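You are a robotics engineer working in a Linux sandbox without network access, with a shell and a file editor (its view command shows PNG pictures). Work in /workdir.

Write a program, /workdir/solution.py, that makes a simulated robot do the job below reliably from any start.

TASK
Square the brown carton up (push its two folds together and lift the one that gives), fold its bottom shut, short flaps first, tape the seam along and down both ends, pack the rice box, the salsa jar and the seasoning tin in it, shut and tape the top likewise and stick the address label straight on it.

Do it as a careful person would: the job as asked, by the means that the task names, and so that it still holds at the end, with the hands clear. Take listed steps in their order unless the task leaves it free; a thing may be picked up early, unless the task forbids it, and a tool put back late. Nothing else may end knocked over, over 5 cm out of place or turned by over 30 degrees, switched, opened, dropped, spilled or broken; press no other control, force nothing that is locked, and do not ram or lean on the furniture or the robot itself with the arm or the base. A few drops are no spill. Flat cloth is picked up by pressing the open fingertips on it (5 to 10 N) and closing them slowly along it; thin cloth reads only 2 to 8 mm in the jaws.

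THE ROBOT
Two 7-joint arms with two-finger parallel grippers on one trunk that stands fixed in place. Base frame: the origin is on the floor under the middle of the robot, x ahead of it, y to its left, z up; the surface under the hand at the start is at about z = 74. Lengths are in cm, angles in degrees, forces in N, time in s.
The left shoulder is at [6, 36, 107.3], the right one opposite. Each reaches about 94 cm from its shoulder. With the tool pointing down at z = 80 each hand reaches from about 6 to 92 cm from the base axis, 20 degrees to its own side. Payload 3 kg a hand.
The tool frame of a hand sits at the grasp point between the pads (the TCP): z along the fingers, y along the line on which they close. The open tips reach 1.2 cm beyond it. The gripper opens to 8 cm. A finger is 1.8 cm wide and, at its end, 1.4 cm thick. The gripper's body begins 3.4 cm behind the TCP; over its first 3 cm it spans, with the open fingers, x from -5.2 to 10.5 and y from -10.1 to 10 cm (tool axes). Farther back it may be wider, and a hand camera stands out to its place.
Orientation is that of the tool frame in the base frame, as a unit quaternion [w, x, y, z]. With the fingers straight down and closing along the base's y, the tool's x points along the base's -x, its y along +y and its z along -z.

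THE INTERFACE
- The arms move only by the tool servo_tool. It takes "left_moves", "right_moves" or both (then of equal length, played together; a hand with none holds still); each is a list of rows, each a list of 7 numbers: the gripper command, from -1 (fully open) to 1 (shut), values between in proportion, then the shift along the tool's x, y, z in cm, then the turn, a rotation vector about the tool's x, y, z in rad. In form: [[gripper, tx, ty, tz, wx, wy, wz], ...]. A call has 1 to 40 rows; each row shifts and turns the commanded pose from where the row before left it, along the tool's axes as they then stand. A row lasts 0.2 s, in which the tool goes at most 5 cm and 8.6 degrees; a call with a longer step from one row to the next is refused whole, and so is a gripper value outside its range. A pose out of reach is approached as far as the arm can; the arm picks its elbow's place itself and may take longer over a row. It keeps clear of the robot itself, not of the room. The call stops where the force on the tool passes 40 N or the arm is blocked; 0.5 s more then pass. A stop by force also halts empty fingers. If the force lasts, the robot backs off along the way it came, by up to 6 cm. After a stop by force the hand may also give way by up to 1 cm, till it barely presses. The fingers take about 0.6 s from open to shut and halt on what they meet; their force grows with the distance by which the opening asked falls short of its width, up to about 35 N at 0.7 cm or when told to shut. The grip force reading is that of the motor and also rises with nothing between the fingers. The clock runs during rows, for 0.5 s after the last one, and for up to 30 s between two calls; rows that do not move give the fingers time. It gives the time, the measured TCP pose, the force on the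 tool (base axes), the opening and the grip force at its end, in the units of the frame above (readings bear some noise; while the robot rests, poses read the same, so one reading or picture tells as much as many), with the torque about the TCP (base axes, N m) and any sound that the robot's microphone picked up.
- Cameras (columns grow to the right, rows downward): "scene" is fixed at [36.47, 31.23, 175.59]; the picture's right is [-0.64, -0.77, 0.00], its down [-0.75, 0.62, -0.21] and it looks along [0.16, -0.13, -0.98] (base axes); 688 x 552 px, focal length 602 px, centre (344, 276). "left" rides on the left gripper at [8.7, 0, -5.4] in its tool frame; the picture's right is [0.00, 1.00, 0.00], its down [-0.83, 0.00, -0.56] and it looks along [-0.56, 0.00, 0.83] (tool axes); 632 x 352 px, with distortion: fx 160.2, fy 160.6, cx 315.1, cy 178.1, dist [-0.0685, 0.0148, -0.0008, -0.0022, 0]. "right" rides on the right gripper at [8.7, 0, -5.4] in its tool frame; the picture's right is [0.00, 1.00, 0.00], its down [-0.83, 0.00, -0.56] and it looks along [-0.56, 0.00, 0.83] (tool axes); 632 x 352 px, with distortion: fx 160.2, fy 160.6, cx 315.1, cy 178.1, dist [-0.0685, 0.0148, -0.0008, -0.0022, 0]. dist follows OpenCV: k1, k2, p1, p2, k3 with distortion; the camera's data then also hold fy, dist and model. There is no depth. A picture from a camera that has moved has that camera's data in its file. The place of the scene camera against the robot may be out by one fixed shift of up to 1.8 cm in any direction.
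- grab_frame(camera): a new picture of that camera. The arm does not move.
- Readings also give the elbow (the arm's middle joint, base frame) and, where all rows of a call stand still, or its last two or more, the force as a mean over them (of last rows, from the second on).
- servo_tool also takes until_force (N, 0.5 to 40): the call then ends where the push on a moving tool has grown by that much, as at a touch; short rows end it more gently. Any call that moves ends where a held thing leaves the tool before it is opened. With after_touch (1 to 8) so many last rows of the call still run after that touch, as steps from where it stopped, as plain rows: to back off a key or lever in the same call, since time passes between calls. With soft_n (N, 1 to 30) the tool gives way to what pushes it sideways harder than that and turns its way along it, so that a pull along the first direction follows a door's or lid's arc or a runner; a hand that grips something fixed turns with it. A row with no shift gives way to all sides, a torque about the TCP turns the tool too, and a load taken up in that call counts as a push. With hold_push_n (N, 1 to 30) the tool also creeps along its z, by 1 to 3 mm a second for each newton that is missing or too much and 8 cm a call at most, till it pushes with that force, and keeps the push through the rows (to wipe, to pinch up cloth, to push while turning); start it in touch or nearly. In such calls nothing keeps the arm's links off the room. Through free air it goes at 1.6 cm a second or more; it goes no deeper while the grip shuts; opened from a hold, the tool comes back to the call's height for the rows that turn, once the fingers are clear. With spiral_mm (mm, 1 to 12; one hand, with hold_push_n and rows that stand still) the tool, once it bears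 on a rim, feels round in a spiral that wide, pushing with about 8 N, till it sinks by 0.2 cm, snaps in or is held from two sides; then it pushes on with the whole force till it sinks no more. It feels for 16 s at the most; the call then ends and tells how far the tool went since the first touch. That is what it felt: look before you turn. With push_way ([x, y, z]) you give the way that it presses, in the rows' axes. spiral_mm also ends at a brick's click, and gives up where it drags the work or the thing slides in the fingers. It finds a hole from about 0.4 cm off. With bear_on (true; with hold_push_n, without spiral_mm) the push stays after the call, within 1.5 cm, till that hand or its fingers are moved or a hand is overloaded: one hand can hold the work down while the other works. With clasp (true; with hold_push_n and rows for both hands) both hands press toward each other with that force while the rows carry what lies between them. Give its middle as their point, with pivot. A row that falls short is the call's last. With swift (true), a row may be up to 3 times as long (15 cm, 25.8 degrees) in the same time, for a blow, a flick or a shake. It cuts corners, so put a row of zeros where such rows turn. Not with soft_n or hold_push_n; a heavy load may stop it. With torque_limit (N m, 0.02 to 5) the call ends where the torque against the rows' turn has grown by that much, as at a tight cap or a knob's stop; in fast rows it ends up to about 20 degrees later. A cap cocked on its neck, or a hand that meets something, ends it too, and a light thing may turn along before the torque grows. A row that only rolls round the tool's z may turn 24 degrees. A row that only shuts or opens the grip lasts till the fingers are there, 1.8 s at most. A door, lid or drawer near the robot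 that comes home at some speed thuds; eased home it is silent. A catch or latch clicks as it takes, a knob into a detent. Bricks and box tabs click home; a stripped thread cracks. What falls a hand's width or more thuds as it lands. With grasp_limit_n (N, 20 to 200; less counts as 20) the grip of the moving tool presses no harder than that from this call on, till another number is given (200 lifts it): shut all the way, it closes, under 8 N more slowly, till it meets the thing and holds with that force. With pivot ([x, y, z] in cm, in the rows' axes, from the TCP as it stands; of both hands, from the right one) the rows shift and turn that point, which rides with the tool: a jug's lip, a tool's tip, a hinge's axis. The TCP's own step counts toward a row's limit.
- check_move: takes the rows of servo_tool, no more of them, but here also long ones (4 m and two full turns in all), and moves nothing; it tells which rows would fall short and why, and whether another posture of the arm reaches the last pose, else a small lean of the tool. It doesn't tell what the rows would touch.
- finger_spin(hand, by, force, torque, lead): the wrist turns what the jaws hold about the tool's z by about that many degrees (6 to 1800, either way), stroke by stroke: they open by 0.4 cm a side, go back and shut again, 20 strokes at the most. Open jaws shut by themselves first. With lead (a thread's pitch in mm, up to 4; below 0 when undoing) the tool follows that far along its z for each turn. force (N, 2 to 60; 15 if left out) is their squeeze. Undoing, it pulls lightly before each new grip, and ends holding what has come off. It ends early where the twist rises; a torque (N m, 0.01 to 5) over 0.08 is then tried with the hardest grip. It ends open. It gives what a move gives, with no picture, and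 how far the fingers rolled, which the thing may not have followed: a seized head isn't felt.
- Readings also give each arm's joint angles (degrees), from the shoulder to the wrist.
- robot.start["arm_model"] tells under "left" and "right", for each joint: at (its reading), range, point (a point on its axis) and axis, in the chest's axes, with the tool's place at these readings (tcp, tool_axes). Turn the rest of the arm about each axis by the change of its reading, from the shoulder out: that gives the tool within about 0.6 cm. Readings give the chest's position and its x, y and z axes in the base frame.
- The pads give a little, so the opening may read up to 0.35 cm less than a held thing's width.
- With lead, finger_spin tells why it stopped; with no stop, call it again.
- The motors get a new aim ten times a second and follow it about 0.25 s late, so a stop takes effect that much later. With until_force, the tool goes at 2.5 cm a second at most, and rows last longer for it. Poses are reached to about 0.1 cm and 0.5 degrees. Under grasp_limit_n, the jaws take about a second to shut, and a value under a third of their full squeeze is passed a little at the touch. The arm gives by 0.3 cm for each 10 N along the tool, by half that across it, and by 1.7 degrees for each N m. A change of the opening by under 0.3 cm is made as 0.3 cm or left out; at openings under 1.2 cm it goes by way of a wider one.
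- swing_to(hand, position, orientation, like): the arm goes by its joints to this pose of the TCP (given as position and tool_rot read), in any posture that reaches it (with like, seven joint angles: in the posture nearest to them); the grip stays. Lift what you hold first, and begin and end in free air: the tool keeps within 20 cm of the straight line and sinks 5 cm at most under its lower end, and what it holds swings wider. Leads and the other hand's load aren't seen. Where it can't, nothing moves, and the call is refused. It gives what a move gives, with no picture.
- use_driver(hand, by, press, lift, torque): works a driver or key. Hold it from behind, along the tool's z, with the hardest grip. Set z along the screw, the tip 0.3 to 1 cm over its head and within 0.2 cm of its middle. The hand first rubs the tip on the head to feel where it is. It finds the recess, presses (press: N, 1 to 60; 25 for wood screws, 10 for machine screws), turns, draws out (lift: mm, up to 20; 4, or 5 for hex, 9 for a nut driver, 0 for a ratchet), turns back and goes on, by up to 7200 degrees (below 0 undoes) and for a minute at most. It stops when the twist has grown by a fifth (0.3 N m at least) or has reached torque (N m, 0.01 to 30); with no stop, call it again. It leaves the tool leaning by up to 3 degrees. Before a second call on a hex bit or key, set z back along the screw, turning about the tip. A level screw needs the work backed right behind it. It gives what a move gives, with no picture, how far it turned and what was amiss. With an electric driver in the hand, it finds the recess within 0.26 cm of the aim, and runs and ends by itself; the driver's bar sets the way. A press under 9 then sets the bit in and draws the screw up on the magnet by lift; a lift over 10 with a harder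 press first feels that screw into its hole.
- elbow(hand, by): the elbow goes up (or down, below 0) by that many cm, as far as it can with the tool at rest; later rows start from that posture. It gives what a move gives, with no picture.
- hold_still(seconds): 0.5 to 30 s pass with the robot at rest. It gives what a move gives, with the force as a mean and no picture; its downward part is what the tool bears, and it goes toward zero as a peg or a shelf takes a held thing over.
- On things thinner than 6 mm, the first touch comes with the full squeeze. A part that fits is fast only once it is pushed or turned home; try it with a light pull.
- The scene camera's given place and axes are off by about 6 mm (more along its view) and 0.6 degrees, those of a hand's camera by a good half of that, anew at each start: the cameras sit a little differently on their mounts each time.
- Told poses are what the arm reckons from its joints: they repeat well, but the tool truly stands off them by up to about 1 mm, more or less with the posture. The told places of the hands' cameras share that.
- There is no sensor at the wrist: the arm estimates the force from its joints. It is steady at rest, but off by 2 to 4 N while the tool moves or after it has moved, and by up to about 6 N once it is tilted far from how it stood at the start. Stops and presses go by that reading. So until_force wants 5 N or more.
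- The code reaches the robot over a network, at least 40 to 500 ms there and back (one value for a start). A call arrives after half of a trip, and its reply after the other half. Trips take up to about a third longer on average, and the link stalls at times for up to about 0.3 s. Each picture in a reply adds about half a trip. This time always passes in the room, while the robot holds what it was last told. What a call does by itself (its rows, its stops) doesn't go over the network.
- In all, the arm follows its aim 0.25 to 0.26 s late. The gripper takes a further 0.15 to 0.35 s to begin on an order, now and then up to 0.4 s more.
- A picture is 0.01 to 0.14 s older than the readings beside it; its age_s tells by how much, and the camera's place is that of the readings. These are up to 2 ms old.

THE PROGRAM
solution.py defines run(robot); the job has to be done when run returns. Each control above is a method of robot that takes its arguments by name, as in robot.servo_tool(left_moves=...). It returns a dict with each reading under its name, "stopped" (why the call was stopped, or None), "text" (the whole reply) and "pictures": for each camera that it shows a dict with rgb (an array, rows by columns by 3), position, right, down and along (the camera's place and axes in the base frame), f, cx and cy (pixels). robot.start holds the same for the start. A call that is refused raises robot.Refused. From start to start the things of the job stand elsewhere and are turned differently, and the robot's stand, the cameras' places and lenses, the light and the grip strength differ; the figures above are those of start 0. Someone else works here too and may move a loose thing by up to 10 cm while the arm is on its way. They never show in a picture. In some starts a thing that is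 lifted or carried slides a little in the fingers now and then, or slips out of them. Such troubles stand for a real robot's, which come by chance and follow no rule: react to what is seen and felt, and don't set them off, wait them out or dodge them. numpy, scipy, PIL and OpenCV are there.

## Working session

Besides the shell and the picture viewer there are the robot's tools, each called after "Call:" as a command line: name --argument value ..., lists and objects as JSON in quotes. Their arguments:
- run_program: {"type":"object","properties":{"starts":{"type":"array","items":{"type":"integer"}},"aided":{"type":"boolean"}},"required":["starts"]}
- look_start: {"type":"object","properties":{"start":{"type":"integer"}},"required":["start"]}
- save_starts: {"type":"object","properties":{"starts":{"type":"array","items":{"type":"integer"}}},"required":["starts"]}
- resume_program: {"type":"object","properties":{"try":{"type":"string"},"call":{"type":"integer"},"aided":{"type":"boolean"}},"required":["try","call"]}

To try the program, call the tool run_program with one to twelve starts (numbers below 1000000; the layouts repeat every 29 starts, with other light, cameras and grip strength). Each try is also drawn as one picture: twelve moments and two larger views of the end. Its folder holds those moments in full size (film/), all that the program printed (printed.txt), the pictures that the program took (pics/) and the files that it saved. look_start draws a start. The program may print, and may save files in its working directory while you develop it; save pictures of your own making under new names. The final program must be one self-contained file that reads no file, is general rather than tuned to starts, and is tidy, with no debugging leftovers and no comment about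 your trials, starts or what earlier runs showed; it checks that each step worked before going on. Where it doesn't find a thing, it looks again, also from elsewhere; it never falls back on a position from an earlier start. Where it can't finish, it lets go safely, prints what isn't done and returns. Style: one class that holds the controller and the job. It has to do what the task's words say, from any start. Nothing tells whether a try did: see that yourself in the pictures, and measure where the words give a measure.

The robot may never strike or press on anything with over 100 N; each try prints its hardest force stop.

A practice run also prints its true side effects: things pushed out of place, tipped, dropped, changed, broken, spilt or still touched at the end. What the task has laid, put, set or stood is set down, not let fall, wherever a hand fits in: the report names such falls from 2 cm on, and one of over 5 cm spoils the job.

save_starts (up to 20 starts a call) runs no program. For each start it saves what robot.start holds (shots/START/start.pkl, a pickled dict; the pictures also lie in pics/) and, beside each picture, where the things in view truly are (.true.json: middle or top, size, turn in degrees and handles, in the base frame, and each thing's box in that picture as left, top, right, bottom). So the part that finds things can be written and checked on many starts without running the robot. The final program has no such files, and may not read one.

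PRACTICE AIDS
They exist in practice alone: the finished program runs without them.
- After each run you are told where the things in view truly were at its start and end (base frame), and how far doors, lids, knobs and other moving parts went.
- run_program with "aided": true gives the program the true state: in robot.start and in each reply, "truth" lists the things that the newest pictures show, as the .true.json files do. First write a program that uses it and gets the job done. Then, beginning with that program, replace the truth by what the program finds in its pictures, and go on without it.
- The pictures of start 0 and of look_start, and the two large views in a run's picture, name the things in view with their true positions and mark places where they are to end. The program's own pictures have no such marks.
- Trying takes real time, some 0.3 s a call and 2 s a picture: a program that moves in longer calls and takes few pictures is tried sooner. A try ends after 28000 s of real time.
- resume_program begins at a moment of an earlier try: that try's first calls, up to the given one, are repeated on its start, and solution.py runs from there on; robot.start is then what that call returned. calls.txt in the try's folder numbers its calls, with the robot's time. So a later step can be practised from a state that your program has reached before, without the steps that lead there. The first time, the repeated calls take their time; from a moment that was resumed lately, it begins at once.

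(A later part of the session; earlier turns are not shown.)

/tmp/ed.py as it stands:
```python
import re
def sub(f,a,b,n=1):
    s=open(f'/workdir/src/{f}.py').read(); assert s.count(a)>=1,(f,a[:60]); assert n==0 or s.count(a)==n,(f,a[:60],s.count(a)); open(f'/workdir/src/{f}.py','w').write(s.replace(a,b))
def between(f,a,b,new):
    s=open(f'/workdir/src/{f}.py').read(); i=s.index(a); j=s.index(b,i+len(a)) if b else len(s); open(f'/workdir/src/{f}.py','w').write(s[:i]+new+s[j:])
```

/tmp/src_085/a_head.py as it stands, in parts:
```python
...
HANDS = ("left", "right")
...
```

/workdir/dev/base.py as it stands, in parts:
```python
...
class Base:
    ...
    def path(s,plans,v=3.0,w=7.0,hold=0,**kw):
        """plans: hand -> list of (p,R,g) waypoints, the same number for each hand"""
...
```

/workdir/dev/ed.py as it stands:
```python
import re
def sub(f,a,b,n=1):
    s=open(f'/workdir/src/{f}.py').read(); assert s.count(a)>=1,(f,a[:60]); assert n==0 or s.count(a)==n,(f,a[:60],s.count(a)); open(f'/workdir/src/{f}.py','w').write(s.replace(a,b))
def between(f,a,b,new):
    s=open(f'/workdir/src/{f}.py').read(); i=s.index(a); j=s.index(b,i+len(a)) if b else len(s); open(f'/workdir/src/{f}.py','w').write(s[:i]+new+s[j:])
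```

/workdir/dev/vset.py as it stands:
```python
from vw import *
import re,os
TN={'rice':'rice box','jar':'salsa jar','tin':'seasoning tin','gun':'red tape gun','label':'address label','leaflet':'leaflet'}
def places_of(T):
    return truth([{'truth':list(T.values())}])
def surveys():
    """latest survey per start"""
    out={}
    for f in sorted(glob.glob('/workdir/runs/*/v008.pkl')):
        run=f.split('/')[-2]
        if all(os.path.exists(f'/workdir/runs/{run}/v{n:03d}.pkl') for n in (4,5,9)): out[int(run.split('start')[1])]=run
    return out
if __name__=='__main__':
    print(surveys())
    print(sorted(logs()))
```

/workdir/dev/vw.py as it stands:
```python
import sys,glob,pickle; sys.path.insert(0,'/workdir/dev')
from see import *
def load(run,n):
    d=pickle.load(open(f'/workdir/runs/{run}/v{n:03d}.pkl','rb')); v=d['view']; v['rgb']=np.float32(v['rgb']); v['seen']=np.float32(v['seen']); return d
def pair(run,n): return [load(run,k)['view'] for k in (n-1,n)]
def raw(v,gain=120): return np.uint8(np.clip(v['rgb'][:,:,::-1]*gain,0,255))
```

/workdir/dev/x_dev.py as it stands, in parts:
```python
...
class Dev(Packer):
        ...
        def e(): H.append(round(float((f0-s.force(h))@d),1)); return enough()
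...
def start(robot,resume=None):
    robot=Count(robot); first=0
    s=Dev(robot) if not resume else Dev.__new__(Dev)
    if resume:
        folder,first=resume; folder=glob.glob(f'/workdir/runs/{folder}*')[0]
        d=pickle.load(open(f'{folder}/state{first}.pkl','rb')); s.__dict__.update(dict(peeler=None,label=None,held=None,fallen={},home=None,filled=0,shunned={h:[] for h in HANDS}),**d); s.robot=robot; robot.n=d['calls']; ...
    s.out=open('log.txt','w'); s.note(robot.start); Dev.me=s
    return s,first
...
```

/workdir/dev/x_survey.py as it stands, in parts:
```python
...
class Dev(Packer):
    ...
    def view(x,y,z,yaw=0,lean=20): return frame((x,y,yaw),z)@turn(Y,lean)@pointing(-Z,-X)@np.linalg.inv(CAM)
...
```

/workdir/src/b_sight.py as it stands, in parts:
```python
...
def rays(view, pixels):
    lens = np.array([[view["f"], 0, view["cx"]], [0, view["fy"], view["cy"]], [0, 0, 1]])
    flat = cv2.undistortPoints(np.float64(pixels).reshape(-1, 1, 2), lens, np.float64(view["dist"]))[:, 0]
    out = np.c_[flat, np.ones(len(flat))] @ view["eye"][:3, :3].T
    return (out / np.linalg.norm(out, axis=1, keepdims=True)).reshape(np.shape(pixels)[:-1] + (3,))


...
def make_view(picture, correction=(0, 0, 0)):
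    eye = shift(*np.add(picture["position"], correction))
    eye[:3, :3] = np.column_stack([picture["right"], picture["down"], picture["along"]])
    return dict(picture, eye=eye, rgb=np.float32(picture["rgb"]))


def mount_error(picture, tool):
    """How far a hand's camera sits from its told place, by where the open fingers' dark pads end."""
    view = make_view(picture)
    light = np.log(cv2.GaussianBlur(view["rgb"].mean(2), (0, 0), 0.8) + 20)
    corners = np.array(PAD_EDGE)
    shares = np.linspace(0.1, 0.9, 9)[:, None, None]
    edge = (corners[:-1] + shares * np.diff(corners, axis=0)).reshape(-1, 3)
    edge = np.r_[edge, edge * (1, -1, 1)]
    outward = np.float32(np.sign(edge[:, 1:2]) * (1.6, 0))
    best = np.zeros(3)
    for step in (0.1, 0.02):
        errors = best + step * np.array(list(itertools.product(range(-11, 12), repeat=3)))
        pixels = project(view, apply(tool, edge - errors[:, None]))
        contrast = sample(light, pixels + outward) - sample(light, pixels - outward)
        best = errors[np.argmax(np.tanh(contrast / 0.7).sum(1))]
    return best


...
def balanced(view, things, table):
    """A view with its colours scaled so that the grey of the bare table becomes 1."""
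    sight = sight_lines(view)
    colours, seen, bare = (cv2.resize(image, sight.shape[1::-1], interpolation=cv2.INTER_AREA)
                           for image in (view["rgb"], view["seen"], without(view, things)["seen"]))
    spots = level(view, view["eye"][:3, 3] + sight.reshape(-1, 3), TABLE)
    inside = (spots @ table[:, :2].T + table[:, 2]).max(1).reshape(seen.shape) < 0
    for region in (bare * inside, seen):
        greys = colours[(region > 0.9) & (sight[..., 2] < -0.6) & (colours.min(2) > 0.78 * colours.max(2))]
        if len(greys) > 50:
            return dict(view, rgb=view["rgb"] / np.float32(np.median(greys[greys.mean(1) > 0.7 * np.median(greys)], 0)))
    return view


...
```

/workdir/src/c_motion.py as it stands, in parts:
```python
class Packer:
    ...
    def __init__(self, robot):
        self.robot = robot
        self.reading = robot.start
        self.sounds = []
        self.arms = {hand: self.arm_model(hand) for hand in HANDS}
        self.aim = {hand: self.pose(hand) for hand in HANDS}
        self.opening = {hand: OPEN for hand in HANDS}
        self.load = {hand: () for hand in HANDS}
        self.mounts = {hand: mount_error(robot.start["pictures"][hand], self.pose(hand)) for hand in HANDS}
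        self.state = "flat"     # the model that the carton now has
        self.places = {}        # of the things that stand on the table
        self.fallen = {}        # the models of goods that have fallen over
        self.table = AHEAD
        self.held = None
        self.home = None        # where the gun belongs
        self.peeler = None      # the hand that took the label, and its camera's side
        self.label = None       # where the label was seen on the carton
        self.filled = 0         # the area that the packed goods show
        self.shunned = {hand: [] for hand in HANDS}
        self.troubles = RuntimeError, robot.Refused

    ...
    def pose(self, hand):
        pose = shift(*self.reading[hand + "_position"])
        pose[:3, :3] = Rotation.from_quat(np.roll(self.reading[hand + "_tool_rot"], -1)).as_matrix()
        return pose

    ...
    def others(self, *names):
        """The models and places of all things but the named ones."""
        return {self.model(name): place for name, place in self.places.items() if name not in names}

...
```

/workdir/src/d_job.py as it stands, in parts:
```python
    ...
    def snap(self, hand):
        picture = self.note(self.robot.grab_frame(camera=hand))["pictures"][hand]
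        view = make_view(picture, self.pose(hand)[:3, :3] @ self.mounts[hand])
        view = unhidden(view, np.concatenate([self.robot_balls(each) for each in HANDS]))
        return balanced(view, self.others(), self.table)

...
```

View /tmp/m.png

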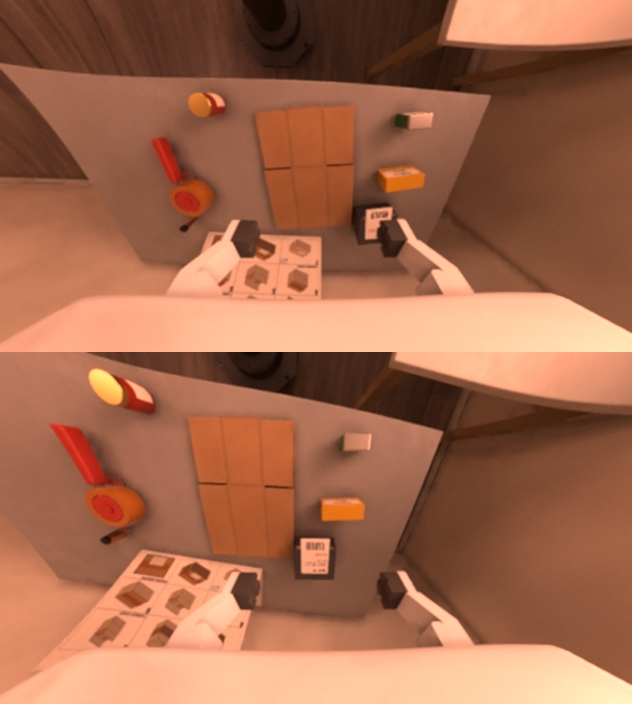

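```bash
cd /workdir; cat > /tmp/a.py <<'E'
from vw import *
import glob,os
S={}
for f in sorted(glob.glob('shots/*/pics/000_left.png')+glob.glob('runs/*/pics/000_left.png')):
    m=f.split('/')[1]; s=int(m.split('start')[-1]); 
    if 'runs' in f and not os.path.exists(os.path.dirname(f)+'/../v004.pkl'): continue
    S[s]=f
for s,f in sorted(S.items()):
    o=[]
    for h in ('left','right'):
        im=cv2.imread(f.replace('left',h))[:,:,::-1].astype(float); b=np.median(im[315:345,200:430].reshape(-1,3),0)
        o.append(f"{b[1]:3.0f} {b[0]/b[1]:.2f} {b[2]/b[1]:.2f}")
    print(s,*o,sep=' | ',end='   ;   ' if s%2==0 else '\n')
E
dev/py /tmp/a.py; ls shots/0 shots/0/pics
```

```text
0 | 149 0.97 1.00 | 122 0.99 1.02   ;   1 | 217 1.00 0.99 | 153 1.04 0.99
2 | 181 0.96 1.01 | 166 1.08 0.98   ;   3 | 175 1.01 1.01 | 154 0.99 1.05
4 | 200 0.94 1.04 | 146 1.03 0.92   ;   5 | 204 1.00 1.00 | 164 1.02 0.95
6 | 159 0.97 1.01 | 179 1.02 1.03   ;   7 | 131 1.02 0.97 | 159 0.97 1.03
8 | 221 0.95 1.08 | 177 0.96 1.08   ;   9 | 210 0.96 1.05 | 145 1.06 0.99
10 | 151 1.00 1.00 | 153 0.99 0.99   ;   11 | 147 0.98 1.00 | 147 0.99 1.01
12 | 212 0.99 1.03 | 133 1.05 0.95   ;   13 | 148 0.97 1.01 | 201 0.99 1.03
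14 | 220 1.02 1.01 | 143 1.00 1.01   ;   15 | 152 1.00 0.96 | 175 1.00 0.98
16 | 178 1.01 0.97 | 160 1.00 0.97   ;   17 | 214 1.00 1.02 | 193 1.01 1.01
18 | 155 0.97 1.01 | 129 0.99 0.98   ;   19 | 194 0.98 0.96 | 162 1.02 0.94
20 | 189 0.96 1.05 | 170 1.00 1.01   ;   21 | 197 0.94 1.05 | 154 1.02 0.99
22 | 202 0.96 1.04 | 147 1.06 0.97   ;   23 | 227 0.97 1.06 | 205 0.99 1.06
24 | 132 1.01 0.99 | 151 1.01 0.95   ;   25 | 224 0.97 1.03 | 178 0.97 1.03
26 | 168 0.95 1.05 | 153 0.95 1.04   ;   27 | 207 0.99 1.01 | 183 1.02 1.01
28 | 220 1.02 0.98 | 162 1.01 0.93   ;   29 | 186 0.96 1.02 | 203 0.99 1.01
30 | 186 0.99 1.01 | 154 0.97 1.05   ;   31 | 204 1.03 1.02 | 198 0.98 1.05
32 | 204 1.02 0.99 | 174 0.98 1.00   ;   33 | 118 0.97 0.96 | 151 0.99 0.98
34 | 174 0.98 1.07 | 218 1.01 1.03   ;   35 | 182 1.01 0.99 | 166 1.01 0.97
36 | 218 1.02 1.00 | 201 1.01 1.02   ;   37 | 173 1.01 1.04 | 163 0.99 1.02
38 | 197 0.98 1.06 | 140 1.01 1.03   ;   39 | 207 0.97 1.03 | 141 1.01 1.02
40 | 234 1.02 0.98 | 177 1.03 0.98   ;   41 | 228 1.02 0.99 | 196 0.99 1.00
42 | 201 0.97 1.03 | 168 0.95 1.07   ;   43 | 133 0.97 0.98 | 152 0.99 1.01
44 | 157 0.99 1.02 | 113 0.97 0.99   ;   45 | 208 0.95 0.98 | 141 1.04 0.93
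46 | 233 0.99 1.03 | 173 0.94 1.06   ;   47 | 170 0.99 1.02 |  83 1.02 1.00
48 | 149 1.00 1.03 | 142 1.06 0.94   ;   49 | 193 1.01 0.98 | 161 0.97 1.00
50 | 204 0.94 1.06 | 133 0.98 1.02   ;   51 | 240 1.01 0.97 | 183 1.01 0.96
52 | 209 0.97 1.03 | 181 0.99 1.01   ;   53 | 199 0.97 1.04 | 169 1.01 1.02
54 | 178 0.99 1.02 | 170 0.99 1.02   ;   55 | 148 0.96 1.03 | 151 0.95 1.04
56 | 187 0.96 1.06 | 184 0.97 1.02   ;   57 | 173 1.00 0.97 | 205 1.00 0.98
58 | 165 1.02 0.99 | 178 1.02 0.99   ;   59 | 178 0.97 1.07 | 147 0.99 1.03
61 | 219 1.03 0.99 | 181 1.09 0.92
67 | 137 0.96 1.08 | 138 1.03 1.01
70 | 204 1.25 0.79 | 159 0.98 1.03   ;   72 | 207 0.99 1.04 | 163 0.97 1.04   ;   73 | 135 1.02 0.97 | 156 1.01 1.02
74 | 172 1.03 1.01 | 166 1.01 1.02   ;   75 | 160 1.02 0.96 | 164 1.04 0.94
76 | 215 0.98 1.05 | 221 0.98 1.06   ;   77 | 205 1.00 0.99 | 186 0.98 1.02
78 | 180 1.02 0.98 | 157 0.97 1.00   ;   shots/0:
pics
start.pkl

shots/0/pics:
000_left.json
000_left.png
000_left.true.json
000_right.json
000_right.png
000_right.true.json
000_scene.json
000_scene.png
000_scene.true.json
```

Call:
save_starts --starts '[1000,1001,1002,1003,1004,1005,1006,1007,1008,1009,1010,1011,1012,1013,1014,1015,1016,1017,1018,1019]'

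```text
shots/1000: start.pkl, pics/000_scene.true.json, pics/000_right.true.json, pics/000_left.true.json
shots/1001: start.pkl, pics/000_scene.true.json, pics/000_right.true.json, pics/000_left.true.json
shots/1002: start.pkl, pics/000_scene.true.json, pics/000_right.true.json, pics/000_left.true.json
shots/1003: start.pkl, pics/000_scene.true.json, pics/000_right.true.json, pics/000_left.true.json
shots/1004: start.pkl, pics/000_scene.true.json, pics/000_right.true.json, pics/000_left.true.json
shots/1005: start.pkl, pics/000_scene.true.json, pics/000_right.true.json, pics/000_left.true.json
shots/1006: start.pkl, pics/000_scene.true.json, pics/000_right.true.json, pics/000_left.true.json
shots/1007: start.pkl, pics/000_scene.true.json, pics/000_right.true.json, pics/000_left.true.json
shots/1008: start.pkl, pics/000_scene.true.json, pics/000_right.true.json, pics/000_left.true.json
shots/1009: start.pkl, pics/000_scene.true.json, pics/000_right.true.json, pics/000_left.true.json
shots/1010: start.pkl, pics/000_scene.true.json, pics/000_right.true.json, pics/000_left.true.json
shots/1011: start.pkl, pics/000_scene.true.json, pics/000_right.true.json, pics/000_left.true.json
shots/1012: start.pkl, pics/000_scene.true.json, pics/000_right.true.json, pics/000_left.true.json
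shots/1013: start.pkl, pics/000_scene.true.json, pics/000_right.true.json, pics/000_left.true.json
shots/1014: start.pkl, pics/000_scene.true.json, pics/000_right.true.json, pics/000_left.true.json
shots/1015: start.pkl, pics/000_scene.true.json, pics/000_right.true.json, pics/000_left.true.json
shots/1016: start.pkl, pics/000_scene.true.json, pics/000_right.true.json, pics/000_left.true.json
shots/1017: start.pkl, pics/000_scene.true.json, pics/000_right.true.json, pics/000_left.true.json
shots/1018: start.pkl, pics/000_scene.true.json, pics/000_right.true.json, pics/000_left.true.json
shots/1019: start.pkl, pics/000_scene.true.json, pics/000_right.true.json, pics/000_left.true.json
```

Call:
save_starts --starts '[1020,1021,1022,1023,1024,1025,1026,1027,1028,1029,1030,1031,1032,1033,1034,1035,1036,1037,1038,1039]'

```text
shots/1020: start.pkl, pics/000_scene.true.json, pics/000_right.true.json, pics/000_left.true.json
shots/1021: start.pkl, pics/000_scene.true.json, pics/000_right.true.json, pics/000_left.true.json
shots/1022: start.pkl, pics/000_scene.true.json, pics/000_right.true.json, pics/000_left.true.json
shots/1023: start.pkl, pics/000_scene.true.json, pics/000_right.true.json, pics/000_left.true.json
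shots/1024: start.pkl, pics/000_scene.true.json, pics/000_right.true.json, pics/000_left.true.json
shots/1025: start.pkl, pics/000_scene.true.json, pics/000_right.true.json, pics/000_left.true.json
shots/1026: start.pkl, pics/000_scene.true.json, pics/000_right.true.json, pics/000_left.true.json
shots/1027: start.pkl, pics/000_scene.true.json, pics/000_right.true.json, pics/000_left.true.json
shots/1028: start.pkl, pics/000_scene.true.json, pics/000_right.true.json, pics/000_left.true.json
shots/1029: start.pkl, pics/000_scene.true.json, pics/000_right.true.json, pics/000_left.true.json
shots/1030: start.pkl, pics/000_scene.true.json, pics/000_right.true.json, pics/000_left.true.json
shots/1031: start.pkl, pics/000_scene.true.json, pics/000_right.true.json, pics/000_left.true.json
shots/1032: start.pkl, pics/000_scene.true.json, pics/000_right.true.json, pics/000_left.true.json
shots/1033: start.pkl, pics/000_scene.true.json, pics/000_right.true.json, pics/000_left.true.json
shots/1034: start.pkl, pics/000_scene.true.json, pics/000_right.true.json, pics/000_left.true.json
shots/1035: start.pkl, pics/000_scene.true.json, pics/000_right.true.json, pics/000_left.true.json
shots/1036: start.pkl, pics/000_scene.true.json, pics/000_right.true.json, pics/000_left.true.json
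shots/1037: start.pkl, pics/000_scene.true.json, pics/000_right.true.json, pics/000_left.true.json
shots/1038: start.pkl, pics/000_scene.true.json, pics/000_right.true.json, pics/000_left.true.json
shots/1039: start.pkl, pics/000_scene.true.json, pics/000_right.true.json, pics/000_left.true.json
```

Call:
save_starts --starts '[1040,1041,1042,1043,1044,1045,1046,1047,1048,1049,1050,1051,1052,1053,1054,1055,1056,1057,1058,1059]'

```text
shots/1040: start.pkl, pics/000_scene.true.json, pics/000_right.true.json, pics/000_left.true.json
shots/1041: start.pkl, pics/000_scene.true.json, pics/000_right.true.json, pics/000_left.true.json
shots/1042: start.pkl, pics/000_scene.true.json, pics/000_right.true.json, pics/000_left.true.json
shots/1043: start.pkl, pics/000_scene.true.json, pics/000_right.true.json, pics/000_left.true.json
shots/1044: start.pkl, pics/000_scene.true.json, pics/000_right.true.json, pics/000_left.true.json
shots/1045: start.pkl, pics/000_scene.true.json, pics/000_right.true.json, pics/000_left.true.json
shots/1046: start.pkl, pics/000_scene.true.json, pics/000_right.true.json, pics/000_left.true.json
shots/1047: start.pkl, pics/000_scene.true.json, pics/000_right.true.json, pics/000_left.true.json
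shots/1048: start.pkl, pics/000_scene.true.json, pics/000_right.true.json, pics/000_left.true.json
shots/1049: start.pkl, pics/000_scene.true.json, pics/000_right.true.json, pics/000_left.true.json
shots/1050: start.pkl, pics/000_scene.true.json, pics/000_right.true.json, pics/000_left.true.json
shots/1051: start.pkl, pics/000_scene.true.json, pics/000_right.true.json, pics/000_left.true.json
shots/1052: start.pkl, pics/000_scene.true.json, pics/000_right.true.json, pics/000_left.true.json
shots/1053: start.pkl, pics/000_scene.true.json, pics/000_right.true.json, pics/000_left.true.json
shots/1054: start.pkl, pics/000_scene.true.json, pics/000_right.true.json, pics/000_left.true.json
shots/1055: start.pkl, pics/000_scene.true.json, pics/000_right.true.json, pics/000_left.true.json
shots/1056: start.pkl, pics/000_scene.true.json, pics/000_right.true.json, pics/000_left.true.json
shots/1057: start.pkl, pics/000_scene.true.json, pics/000_right.true.json, pics/000_left.true.json
shots/1058: start.pkl, pics/000_scene.true.json, pics/000_right.true.json, pics/000_left.true.json
shots/1059: start.pkl, pics/000_scene.true.json, pics/000_right.true.json, pics/000_left.true.json
```

Call:
save_starts --starts '[1060,1061,1062,1063,1064,1065,1066,1067,1068,1069,1070,1071,1072,1073,1074,1075,1076,1077,1078,1079]'

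```text
shots/1060: start.pkl, pics/000_scene.true.json, pics/000_right.true.json, pics/000_left.true.json
shots/1061: start.pkl, pics/000_scene.true.json, pics/000_right.true.json, pics/000_left.true.json
shots/1062: start.pkl, pics/000_scene.true.json, pics/000_right.true.json, pics/000_left.true.json
shots/1063: start.pkl, pics/000_scene.true.json, pics/000_right.true.json, pics/000_left.true.json
shots/1064: start.pkl, pics/000_scene.true.json, pics/000_right.true.json, pics/000_left.true.json
shots/1065: start.pkl, pics/000_scene.true.json, pics/000_right.true.json, pics/000_left.true.json
shots/1066: start.pkl, pics/000_scene.true.json, pics/000_right.true.json, pics/000_left.true.json
shots/1067: start.pkl, pics/000_scene.true.json, pics/000_right.true.json, pics/000_left.true.json
shots/1068: start.pkl, pics/000_scene.true.json, pics/000_right.true.json, pics/000_left.true.json
shots/1069: start.pkl, pics/000_scene.true.json, pics/000_right.true.json, pics/000_left.true.json
shots/1070: start.pkl, pics/000_scene.true.json, pics/000_right.true.json, pics/000_left.true.json
shots/1071: start.pkl, pics/000_scene.true.json, pics/000_right.true.json, pics/000_left.true.json
shots/1072: start.pkl, pics/000_scene.true.json, pics/000_right.true.json, pics/000_left.true.json
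shots/1073: start.pkl, pics/000_scene.true.json, pics/000_right.true.json, pics/000_left.true.json
shots/1074: start.pkl, pics/000_scene.true.json, pics/000_right.true.json, pics/000_left.true.json
shots/1075: start.pkl, pics/000_scene.true.json, pics/000_right.true.json, pics/000_left.true.json
shots/1076: start.pkl, pics/000_scene.true.json, pics/000_right.true.json, pics/000_left.true.json
shots/1077: start.pkl, pics/000_scene.true.json, pics/000_right.true.json, pics/000_left.true.json
shots/1078: start.pkl, pics/000_scene.true.json, pics/000_right.true.json, pics/000_left.true.json
shots/1079: start.pkl, pics/000_scene.true.json, pics/000_right.true.json, pics/000_left.true.json
```

```bash
cd /workdir; cat > /tmp/a.py <<'E'
from vw import *
import glob,os
R=[]
for f in sorted(glob.glob('shots/1???/pics/000_left.png')):
    s=int(f.split('/')[1])
    for h in ('left','right'):
        im=cv2.imread(f.replace('left',h))[:,:,::-1].astype(float); b=np.median(im[315:345,200:430].reshape(-1,3),0)
        g=im.mean(2); noise=np.std((g-cv2.GaussianBlur(g,(0,0),2))[315:345,200:430]); 
        lap=np.percentile(np.abs(cv2.Laplacian(cv2.GaussianBlur(g,(0,0),0.7),-1)),99.5)/b[1]
        R.append((s,h=='left',b[1],b[0]/b[1],b[2]/b[1],noise/b[1]*100,lap*100,(im.max(2)>253).mean()*100,np.median(g[:250])))
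R=np.array(R)
for i,n in ((2,'bright'),(3,'r/g'),(4,'b/g'),(5,'noise'),(6,'sharp'),(7,'clip'),(8,'median')):
    o=np.argsort(R[:,i]); print(n,[(int(R[k,0]),'rl'[int(R[k,1])],round(R[k,i],2)) for k in (*o[:3],o[len(o)//2],*o[-4:])])
E
dev/py /tmp/a.py | sed 's/np.float64//g'
```

```text
bright [(1030, 'l', (114.0)), (1015, 'r', (120.0)), (1039, 'l', (122.0)), (1004, 'r', (172.0)), (1058, 'l', (235.0)), (1014, 'l', (236.0)), (1042, 'l', (237.0)), (1070, 'l', (252.0))]
r/g [(1039, 'l', (0.87)), (1046, 'r', (0.91)), (1029, 'r', (0.91)), (1079, 'l', (0.98)), (1059, 'r', (1.08)), (1061, 'r', (1.09)), (1044, 'r', (1.11)), (1023, 'l', (1.21))]
b/g [(1023, 'l', (0.91)), (1008, 'l', (0.95)), (1001, 'l', (0.95)), (1016, 'r', (1.02)), (1042, 'r', (1.08)), (1046, 'r', (1.09)), (1060, 'l', (1.1)), (1021, 'r', (1.1))]
noise [(1034, 'l', (0.29)), (1021, 'l', (0.29)), (1045, 'l', (0.31)), (1079, 'l', (0.91)), (1029, 'r', (5.38)), (1004, 'r', (5.94)), (1039, 'l', (8.2)), (1019, 'l', (9.39))]
sharp [(1002, 'r', (7.89)), (1045, 'l', (8.26)), (1007, 'l', (8.58)), (1026, 'r', (14.55)), (1030, 'l', (23.25)), (1023, 'r', (24.01)), (1030, 'r', (24.73)), (1019, 'l', (27.05))]
clip [(1000, 'l', (0.0)), (1000, 'r', (0.0)), (1001, 'l', (0.0)), (1047, 'l', (0.0)), (1059, 'l', (2.4)), (1014, 'l', (2.93)), (1070, 'l', (6.43)), (1042, 'l', (6.61))]
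median [(1018, 'l', (59.33)), (1076, 'r', (60.67)), (1076, 'l', (64.67)), (1005, 'l', (87.0)), (1061, 'r', (123.0)), (1033, 'r', (123.67)), (1020, 'r', (124.0)), (1059, 'r', (126.67))]
```

```bash
cd /workdir; cat > /tmp/a.py <<'E'
from vw import *
L=[(1039,'left'),(1019,'left'),(1023,'left'),(1004,'right'),(1070,'left'),(1076,'left'),(1044,'right'),(1046,'right'),(1002,'right')]
ims=[]
for s,h in L:
    im=cv2.imread(f'shots/{s}/pics/000_{h}.png'); cv2.putText(im,f'{s}{h}',(3,15),0,.5,(0,255,255),1); ims.append(im[:,60:572])
cv2.imwrite('/tmp/m.png',np.vstack([np.hstack(ims[i:i+3]) for i in (0,3,6)]))
E
dev/py /tmp/a.py
```

```text
(no output)
```

View /tmp/m.png

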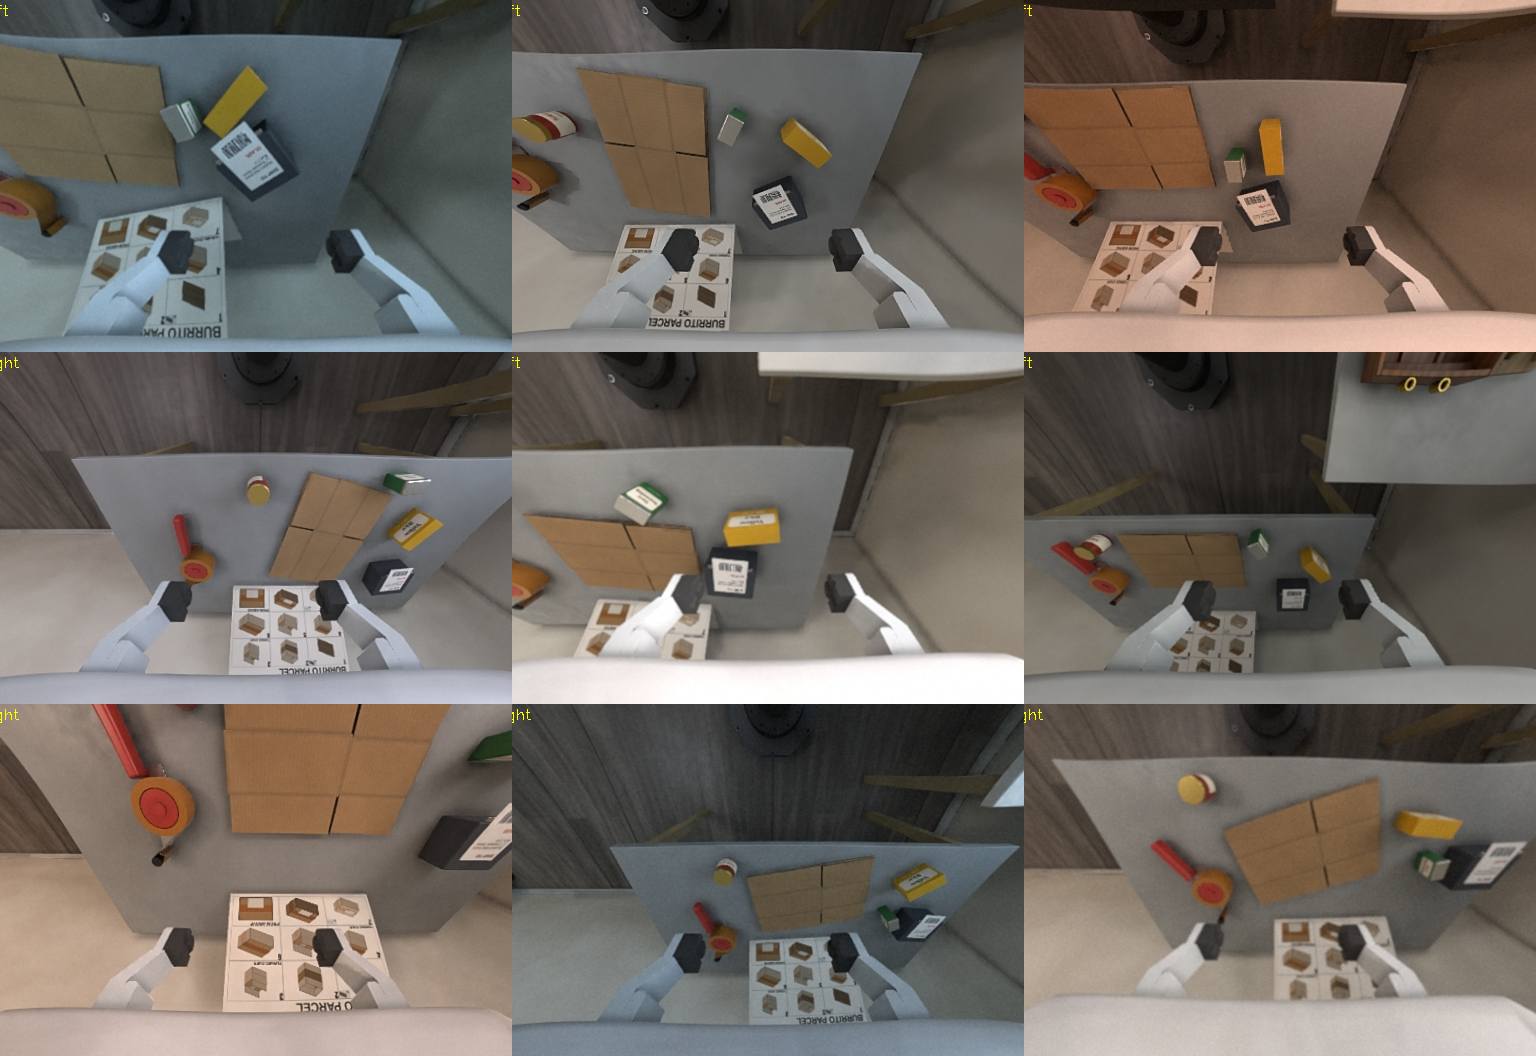

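```bash
cd /workdir; cat > /tmp/a.py <<'E'
from vset import *
S=surveys(); R=[]
def tint(rgb):
    rgb=rgb.reshape(-1,3)+1.0
    return np.median(rgb/rgb.mean(1,keepdims=True),0)
for s,run in sorted(S.items()):
    for h,n in (('left',4),('right',5)):
        f=f'runs/{run}/pics/{n+1:03d}_{h}.png'
        if not os.path.exists(f): continue
        raw_=cv2.imread(f)[:,:,::-1].astype(float); v=load(run,n)['view']
        g=np.median((raw_/(v['rgb']+1e-3)).reshape(-1,3),0); g/=g.mean()
        t=tint(cv2.imread(f'runs/{run}/pics/000_{h}.png')[:,:,::-1]); e=g/t
        R.append((s,*t,*e,e.min()/e.max()))
R=np.array(R); np.set_printoptions(precision=2,suppress=True)
print(len(R),np.median(R,0)); print(R[np.argsort(R[:,-1])[:6]])
im=cv2.imread('runs/088_start70/pics/005_left.png')[:,:,::-1].astype(float)
for n,(y,x) in dict(table=(130,100),table2=(110,370),body=(330,300),card=(140,305),label=(212,385),floor=(30,150)).items(): c=np.median(im[y-3:y+3,x-3:x+3].reshape(-1,3),0); print(n,c,c/c[1])
E
dev/py /tmp/a.py | sed 's/np.float64//g'
```

```text
21 [41.    1.04  1.01  0.95  0.98  1.    1.02  0.97]
[[70.    1.46  0.9   0.65  0.69  1.11  1.55  0.44]
 [67.    1.04  1.    0.96  0.94  0.99  1.08  0.87]
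 [51.    1.09  1.02  0.89  0.95  1.    1.06  0.89]
 [ 9.    1.02  1.01  0.97  0.96  1.    1.05  0.91]
 [41.    1.06  1.    0.93  0.97  1.    1.04  0.93]
 [ 5.    1.05  1.01  0.94  0.97  1.    1.03  0.93]]
table [155.  98.  75.] [1.58 1.   0.77]
table2 [169. 109.  84.] [1.55 1.   0.77]
body [255. 195. 154.] [1.31 1.   0.79]
card [179.  90.  48.] [1.99 1.   0.53]
label [192.5 119.5  92.5] [1.61 1.   0.77]
floor [83. 46. 32.] [1.8 1.  0.7]
```

```bash
cd /workdir; cat > /tmp/e.py <<'E'
from ed import *
sub('b_sight','''def mount_error(''','''def tint_of(picture):
    """A camera's colour cast, from a picture in which most things are grey."""
    rgb = picture["rgb"].reshape(-1, 3) + np.float32(1)
    return np.median(rgb / rgb.mean(1, keepdims=True), 0)


def untinted(view, tint):
    """A view without a colour cast; an overexposed colour is at least as bright as the others."""
    rgb = view["rgb"] / tint
    return dict(view, rgb=np.where(view["rgb"] > 250, rgb.max(2, keepdims=True), rgb))


def mount_error(''')
sub('b_sight','''0.7 * np.median(greys)], 0)))
    return view
''','''0.7 * np.median(greys)], 0)))
    return dict(view, rgb=view["rgb"] / np.median(view["rgb"]))
''')
sub('c_motion','''        self.state = "flat" ''','''        self.tints = {hand: tint_of(robot.start["pictures"][hand]) for hand in HANDS}
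        self.state = "flat" ''')
sub('d_job','''        view = make_view(picture, self.pose(hand)[:3, :3] @ self.mounts[hand])
''','''        view = untinted(make_view(picture, self.pose(hand)[:3, :3] @ self.mounts[hand]), self.tints[hand])
''')
E
dev/py /tmp/e.py; sed -i "s/dict(peeler=None,label=None,/dict(tints={h:np.ones(3,np.float32) for h in HANDS},peeler=None,label=None,/" dev/x_dev.py; W=230 dev/lg 088_start72 0 5 | grep -v ' mv \| swing ' | head -70
```

```text
[0 t0] STEP 0 find the things
[9 t8] see flat [44.5 9.7 175.] 0.88 moved [0. 0.1 0.4] 
[13 t10] {'carton': ([44.5, 9.7, -5.]), 'leaflet': ([74.1, 14.8, -2.2]), 'gun': ([53.4, -25.6, -12.]), 'label': ([50.6, 49.8, 18.]), 'rice': ([53.8, 36. , 0.5]), 'jar': ([31.2, -14.3, 0.]), 'tin': ([41.4, 38.5, -10.4])} [[-1.0, -0
[13 t10] STEP 1 square the carton up
[13 t10] chose [1.0, ([44.5, 9.7, -5.]), None] 1s
[17 t27] see flat [44.6 9.6 -5.] 0.86 moved [0. -0.1 0.] 
[23 t39] see flat [44.9 10.2 -4.5] 0.24 moved [0.3 0.6 0.4] [45.4, 18.1, 74.2] yaw -96.0 tilt 0 baW178 leW2 riW2
[28 t64] mv
[36 t81] see tall [45.2 13.3 -3.7] 0.73 moved [0.7 3.7 1.3] [45.8, 19.9, 85.5] yaw -95.0 tilt 77 baW103 leW77 riW77
[36 t81] merits tall=0.73 flat=0.33
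[36 t81] STEP 2 stand it on its top
[36 t81] chose [(1.892270197620136), ([48., 8., -18.]), (1,)] 43s
[36 t81] chose ['left', ([-1. , 0. , 0. , 0. , 0. , 6.8]), (3.4), (5.8)] 0s
[36 t81] chose [36. 48. -9.6] 0s
[36 t81] chose ['left', ([-1. , 0. , 0. , 0. , 0. , 6.8]), (3.4), (5.8)] 0s
[43 t120] see tin [41.8 38.9 -9.4] 0.82 moved [0.3 0.2 0.2] err [0.06, -0.04] 0.6
[45 t122] see tin [41.8 38.9 -9.4] 0.83 moved [0. 0.1 0.] err [0.11, 0.03] 0.6
[53 t134] holding tin True 3.38 grip 24.0
[75 t176] see tube [48.3 7.7 -17.3] 0.78 moved [0.3 -0.3 0.7] [51.0, 15.7, 87.1] yaw 162.0 tilt 90 baW91 leW89 riW89
[75 t176] see tin [35.2 47.8 -9.4] 0.54 moved [-0.8 -0.2 0.2] err [-0.49, -0.23] 0.6
[75 t176] merits tube=0.78 tall=0.58
[75 t176] STEP 3 fold its bottom
[90 t212] see bottom folded [48.2 7.5 -17.1] 0.85 moved [-0.1 -0.2 0.2] [50.6, 15.7, 87.1] yaw 163.0 tilt 90 baB46 baW90 frB46 leB87 leW90 riB87 riW90
[90 t212] merits bottom folded=0.85 tube=0.50
[90 t212] STEP 4 tape its bottom
[90 t212] chose [(1.4887091745733154), ([46., 6., -18.]), (18.2,)] 28s
[103 t264] see bottom folded [45.9 5.8 -18.] 0.85 moved [-0.1 -0.2 0.] [48.4, 13.8, 87.1] yaw 162.0 tilt 90 baB45 baT1 baW90 frB46 leB87 leW90 riB87 riW90
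[103 t264] chose [0, ([45.9, 5.8, -18.]), None] 0s
[103 t264] chose ['right', ([-1. , 0. , -0.3, -4. , -1.7, 2.6]), 2.2, 4.6] 0s
[110 t275] see gun [53. -25.3 -12.] 0.77 moved [-0.4 0.2 0.1] err [-0.24, -0.01] 1.0
[112 t277] see gun [52.9 -25.2 -12.] 0.54 moved [-0. 0.1 0.] err [-0.25, 0.14] 1.0
[121 t291] TROUBLE RuntimeError('it is out of reach') ['tape', 'enter', 'enter']
 l [36 42 115.] F[1.5 -3 2.1] q[-41 -51 22 147 17 82 -29.] | r [35.9 -42 115] F[-0.1 1.2 -3.9] q[63 -78 -43 144 -44 105 38.] gap 54.0 4 10
[123 t294] holding gun True 2.21 grip 23.6
[126 t298] holding gun True 2.21 grip 24.4
[138 t314] see bottom folded [45.7 5.7 -18.] 0.84 moved [-0.1 -0. 0.] [48.4, 13.8, 87.1] yaw 162.0 tilt 90 baB45 baT1 baW90 frB46 leB87 leW90 riB87 riW90
[138 t314] merits bottom taped=0.78 bottom folded=0.84
[138 t314] tape? [-10.5 18.3] False
[138 t314] NOT DONE
[138 t314] chose [0, ([45.7, 5.7, -18.]), None] 0s
[138 t314] chose ['right', ([-1. , 0. , -0.3, -4. , -1.7, 2.6]), 2.2, 4.6] 0s
[144 t323] see gun [52.8 -25.2 -11.] 0.77 moved [-0.2 0.2 0.3] err [-0.13, -0.06] 1.0
[146 t324] see gun [52.7 -25. -10.5] 0.54 moved [-0. 0.2 0.4] err [-0.18, 0.09] 1.5
[156 t341] TROUBLE RuntimeError('it is out of reach') ['tape', 'enter', 'enter']
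 l [36 42 115.] F[-0.8 -1.6 1.4] q[1 -48 -9 148 -7 80 -4.] | r [36 -42.1 115] F[0.5 1 -4.9] q[11 -49 -17 148 -13 81 2.] gap 57.2 4 5
[158 t344] holding gun True 2.21 grip 23.5
[162 t350] holding gun True 2.21 grip 24.3
[174 t366] see bottom folded [45.7 5.7 -17.7] 0.84 moved [0. -0. 0.3] [48.4, 13.8, 87.1] yaw 162.0 tilt 90 baB45 baT1 baW90 frB46 leB87 leW90 riB87 riW90
[174 t366] merits bottom taped=0.77 bottom folded=0.84
[174 t366] tape? [-10.5 18.3] False
[174 t366] NOT DONE
[174 t366] chose [0, ([45.7, 5.7, -17.7]), None] 0s
[174 t366] chose ['right', ([-1. , 0. , -0.3, -4. , -1.7, 2.6]), 2.2, 4.6] 0s
[180 t374] see gun [53. -25.2 -11.7] 0.78 moved [-0.1 0.3 0.] err [-0.0, 0.0] 0.3
[182 t376] see gun [53. -25.2 -11.3] 0.53 moved [-0. 0. 0.4] err [-0.04, 0.0] 0.7
[194 t400] refused right [-50. -25. 58. 120. -7. 115. -82.] [-59. 98. 108. 140. -111. 35. -180.] 2 it found no way there; nothing moved
[196 t402] refused right [-53. -12. 72. 112. -16. 124. -100.] [-59. 98. 108. 140. -111. 35. -180.] 2 it found no way there; nothing moved
[197 t404] refused right [-53. -12. 72. 112. -16. 123. -100.] [-59. 98. 108. 140. -111. 35. -180.] 2 it found no way there; nothing moved
[203 t416] refused right [-53. -12. 72. 112. -16. 123. -100.] [-59. 98. 108. 140. -111. 35. -180.] 2 it found no way there; nothing moved
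[209 t428] refused right [-53. -11. 73. 112. -16. 124. -100.] [-59. 98. 108. 140. -111. 35. -180.] 2 it found no way there; nothing moved
[215 t440] refused right [-53. -11. 73. 112. -16. 124. -100.] [-59. 98. 108. 140. -111. 35. -180.] 2 it found no way there; nothing moved
[215 t440] TROUBLE RuntimeError('it found no way there; nothing moved') ['tape', 'enter', 'enter']
 l [39.8 13.9 112] F[-1.4 -2 -0.1] q[161 71 -126 160 69 47 -28.] | r [40 -28.5 117] F[-0.2 -0.3 -4.1] q[-53 -11 73 112 -16 124 -100.] gap 17.3 15 9
[217 t442] holding gun True 2.21 grip 23.8
[222 t449] holding gun True 2.21 grip 24.5
[234 t465] see bottom folded [45.8 5.7 -18.] 0.85 moved [0.1 0. -0.4] [48.4, 13.8, 87.1] yaw 162.0 tilt 90 baB45 baT1 baW90 frB46 leB87 leW90 riB87 riW90
[234 t465] merits bottom taped=0.78 bottom folded=0.85
[234 t465] tape? [-10.5 18.3] False
[234 t465] NOT DONE
[234 t465] chose [0, ([45.8, 5.7, -18.]), None] 1s
```

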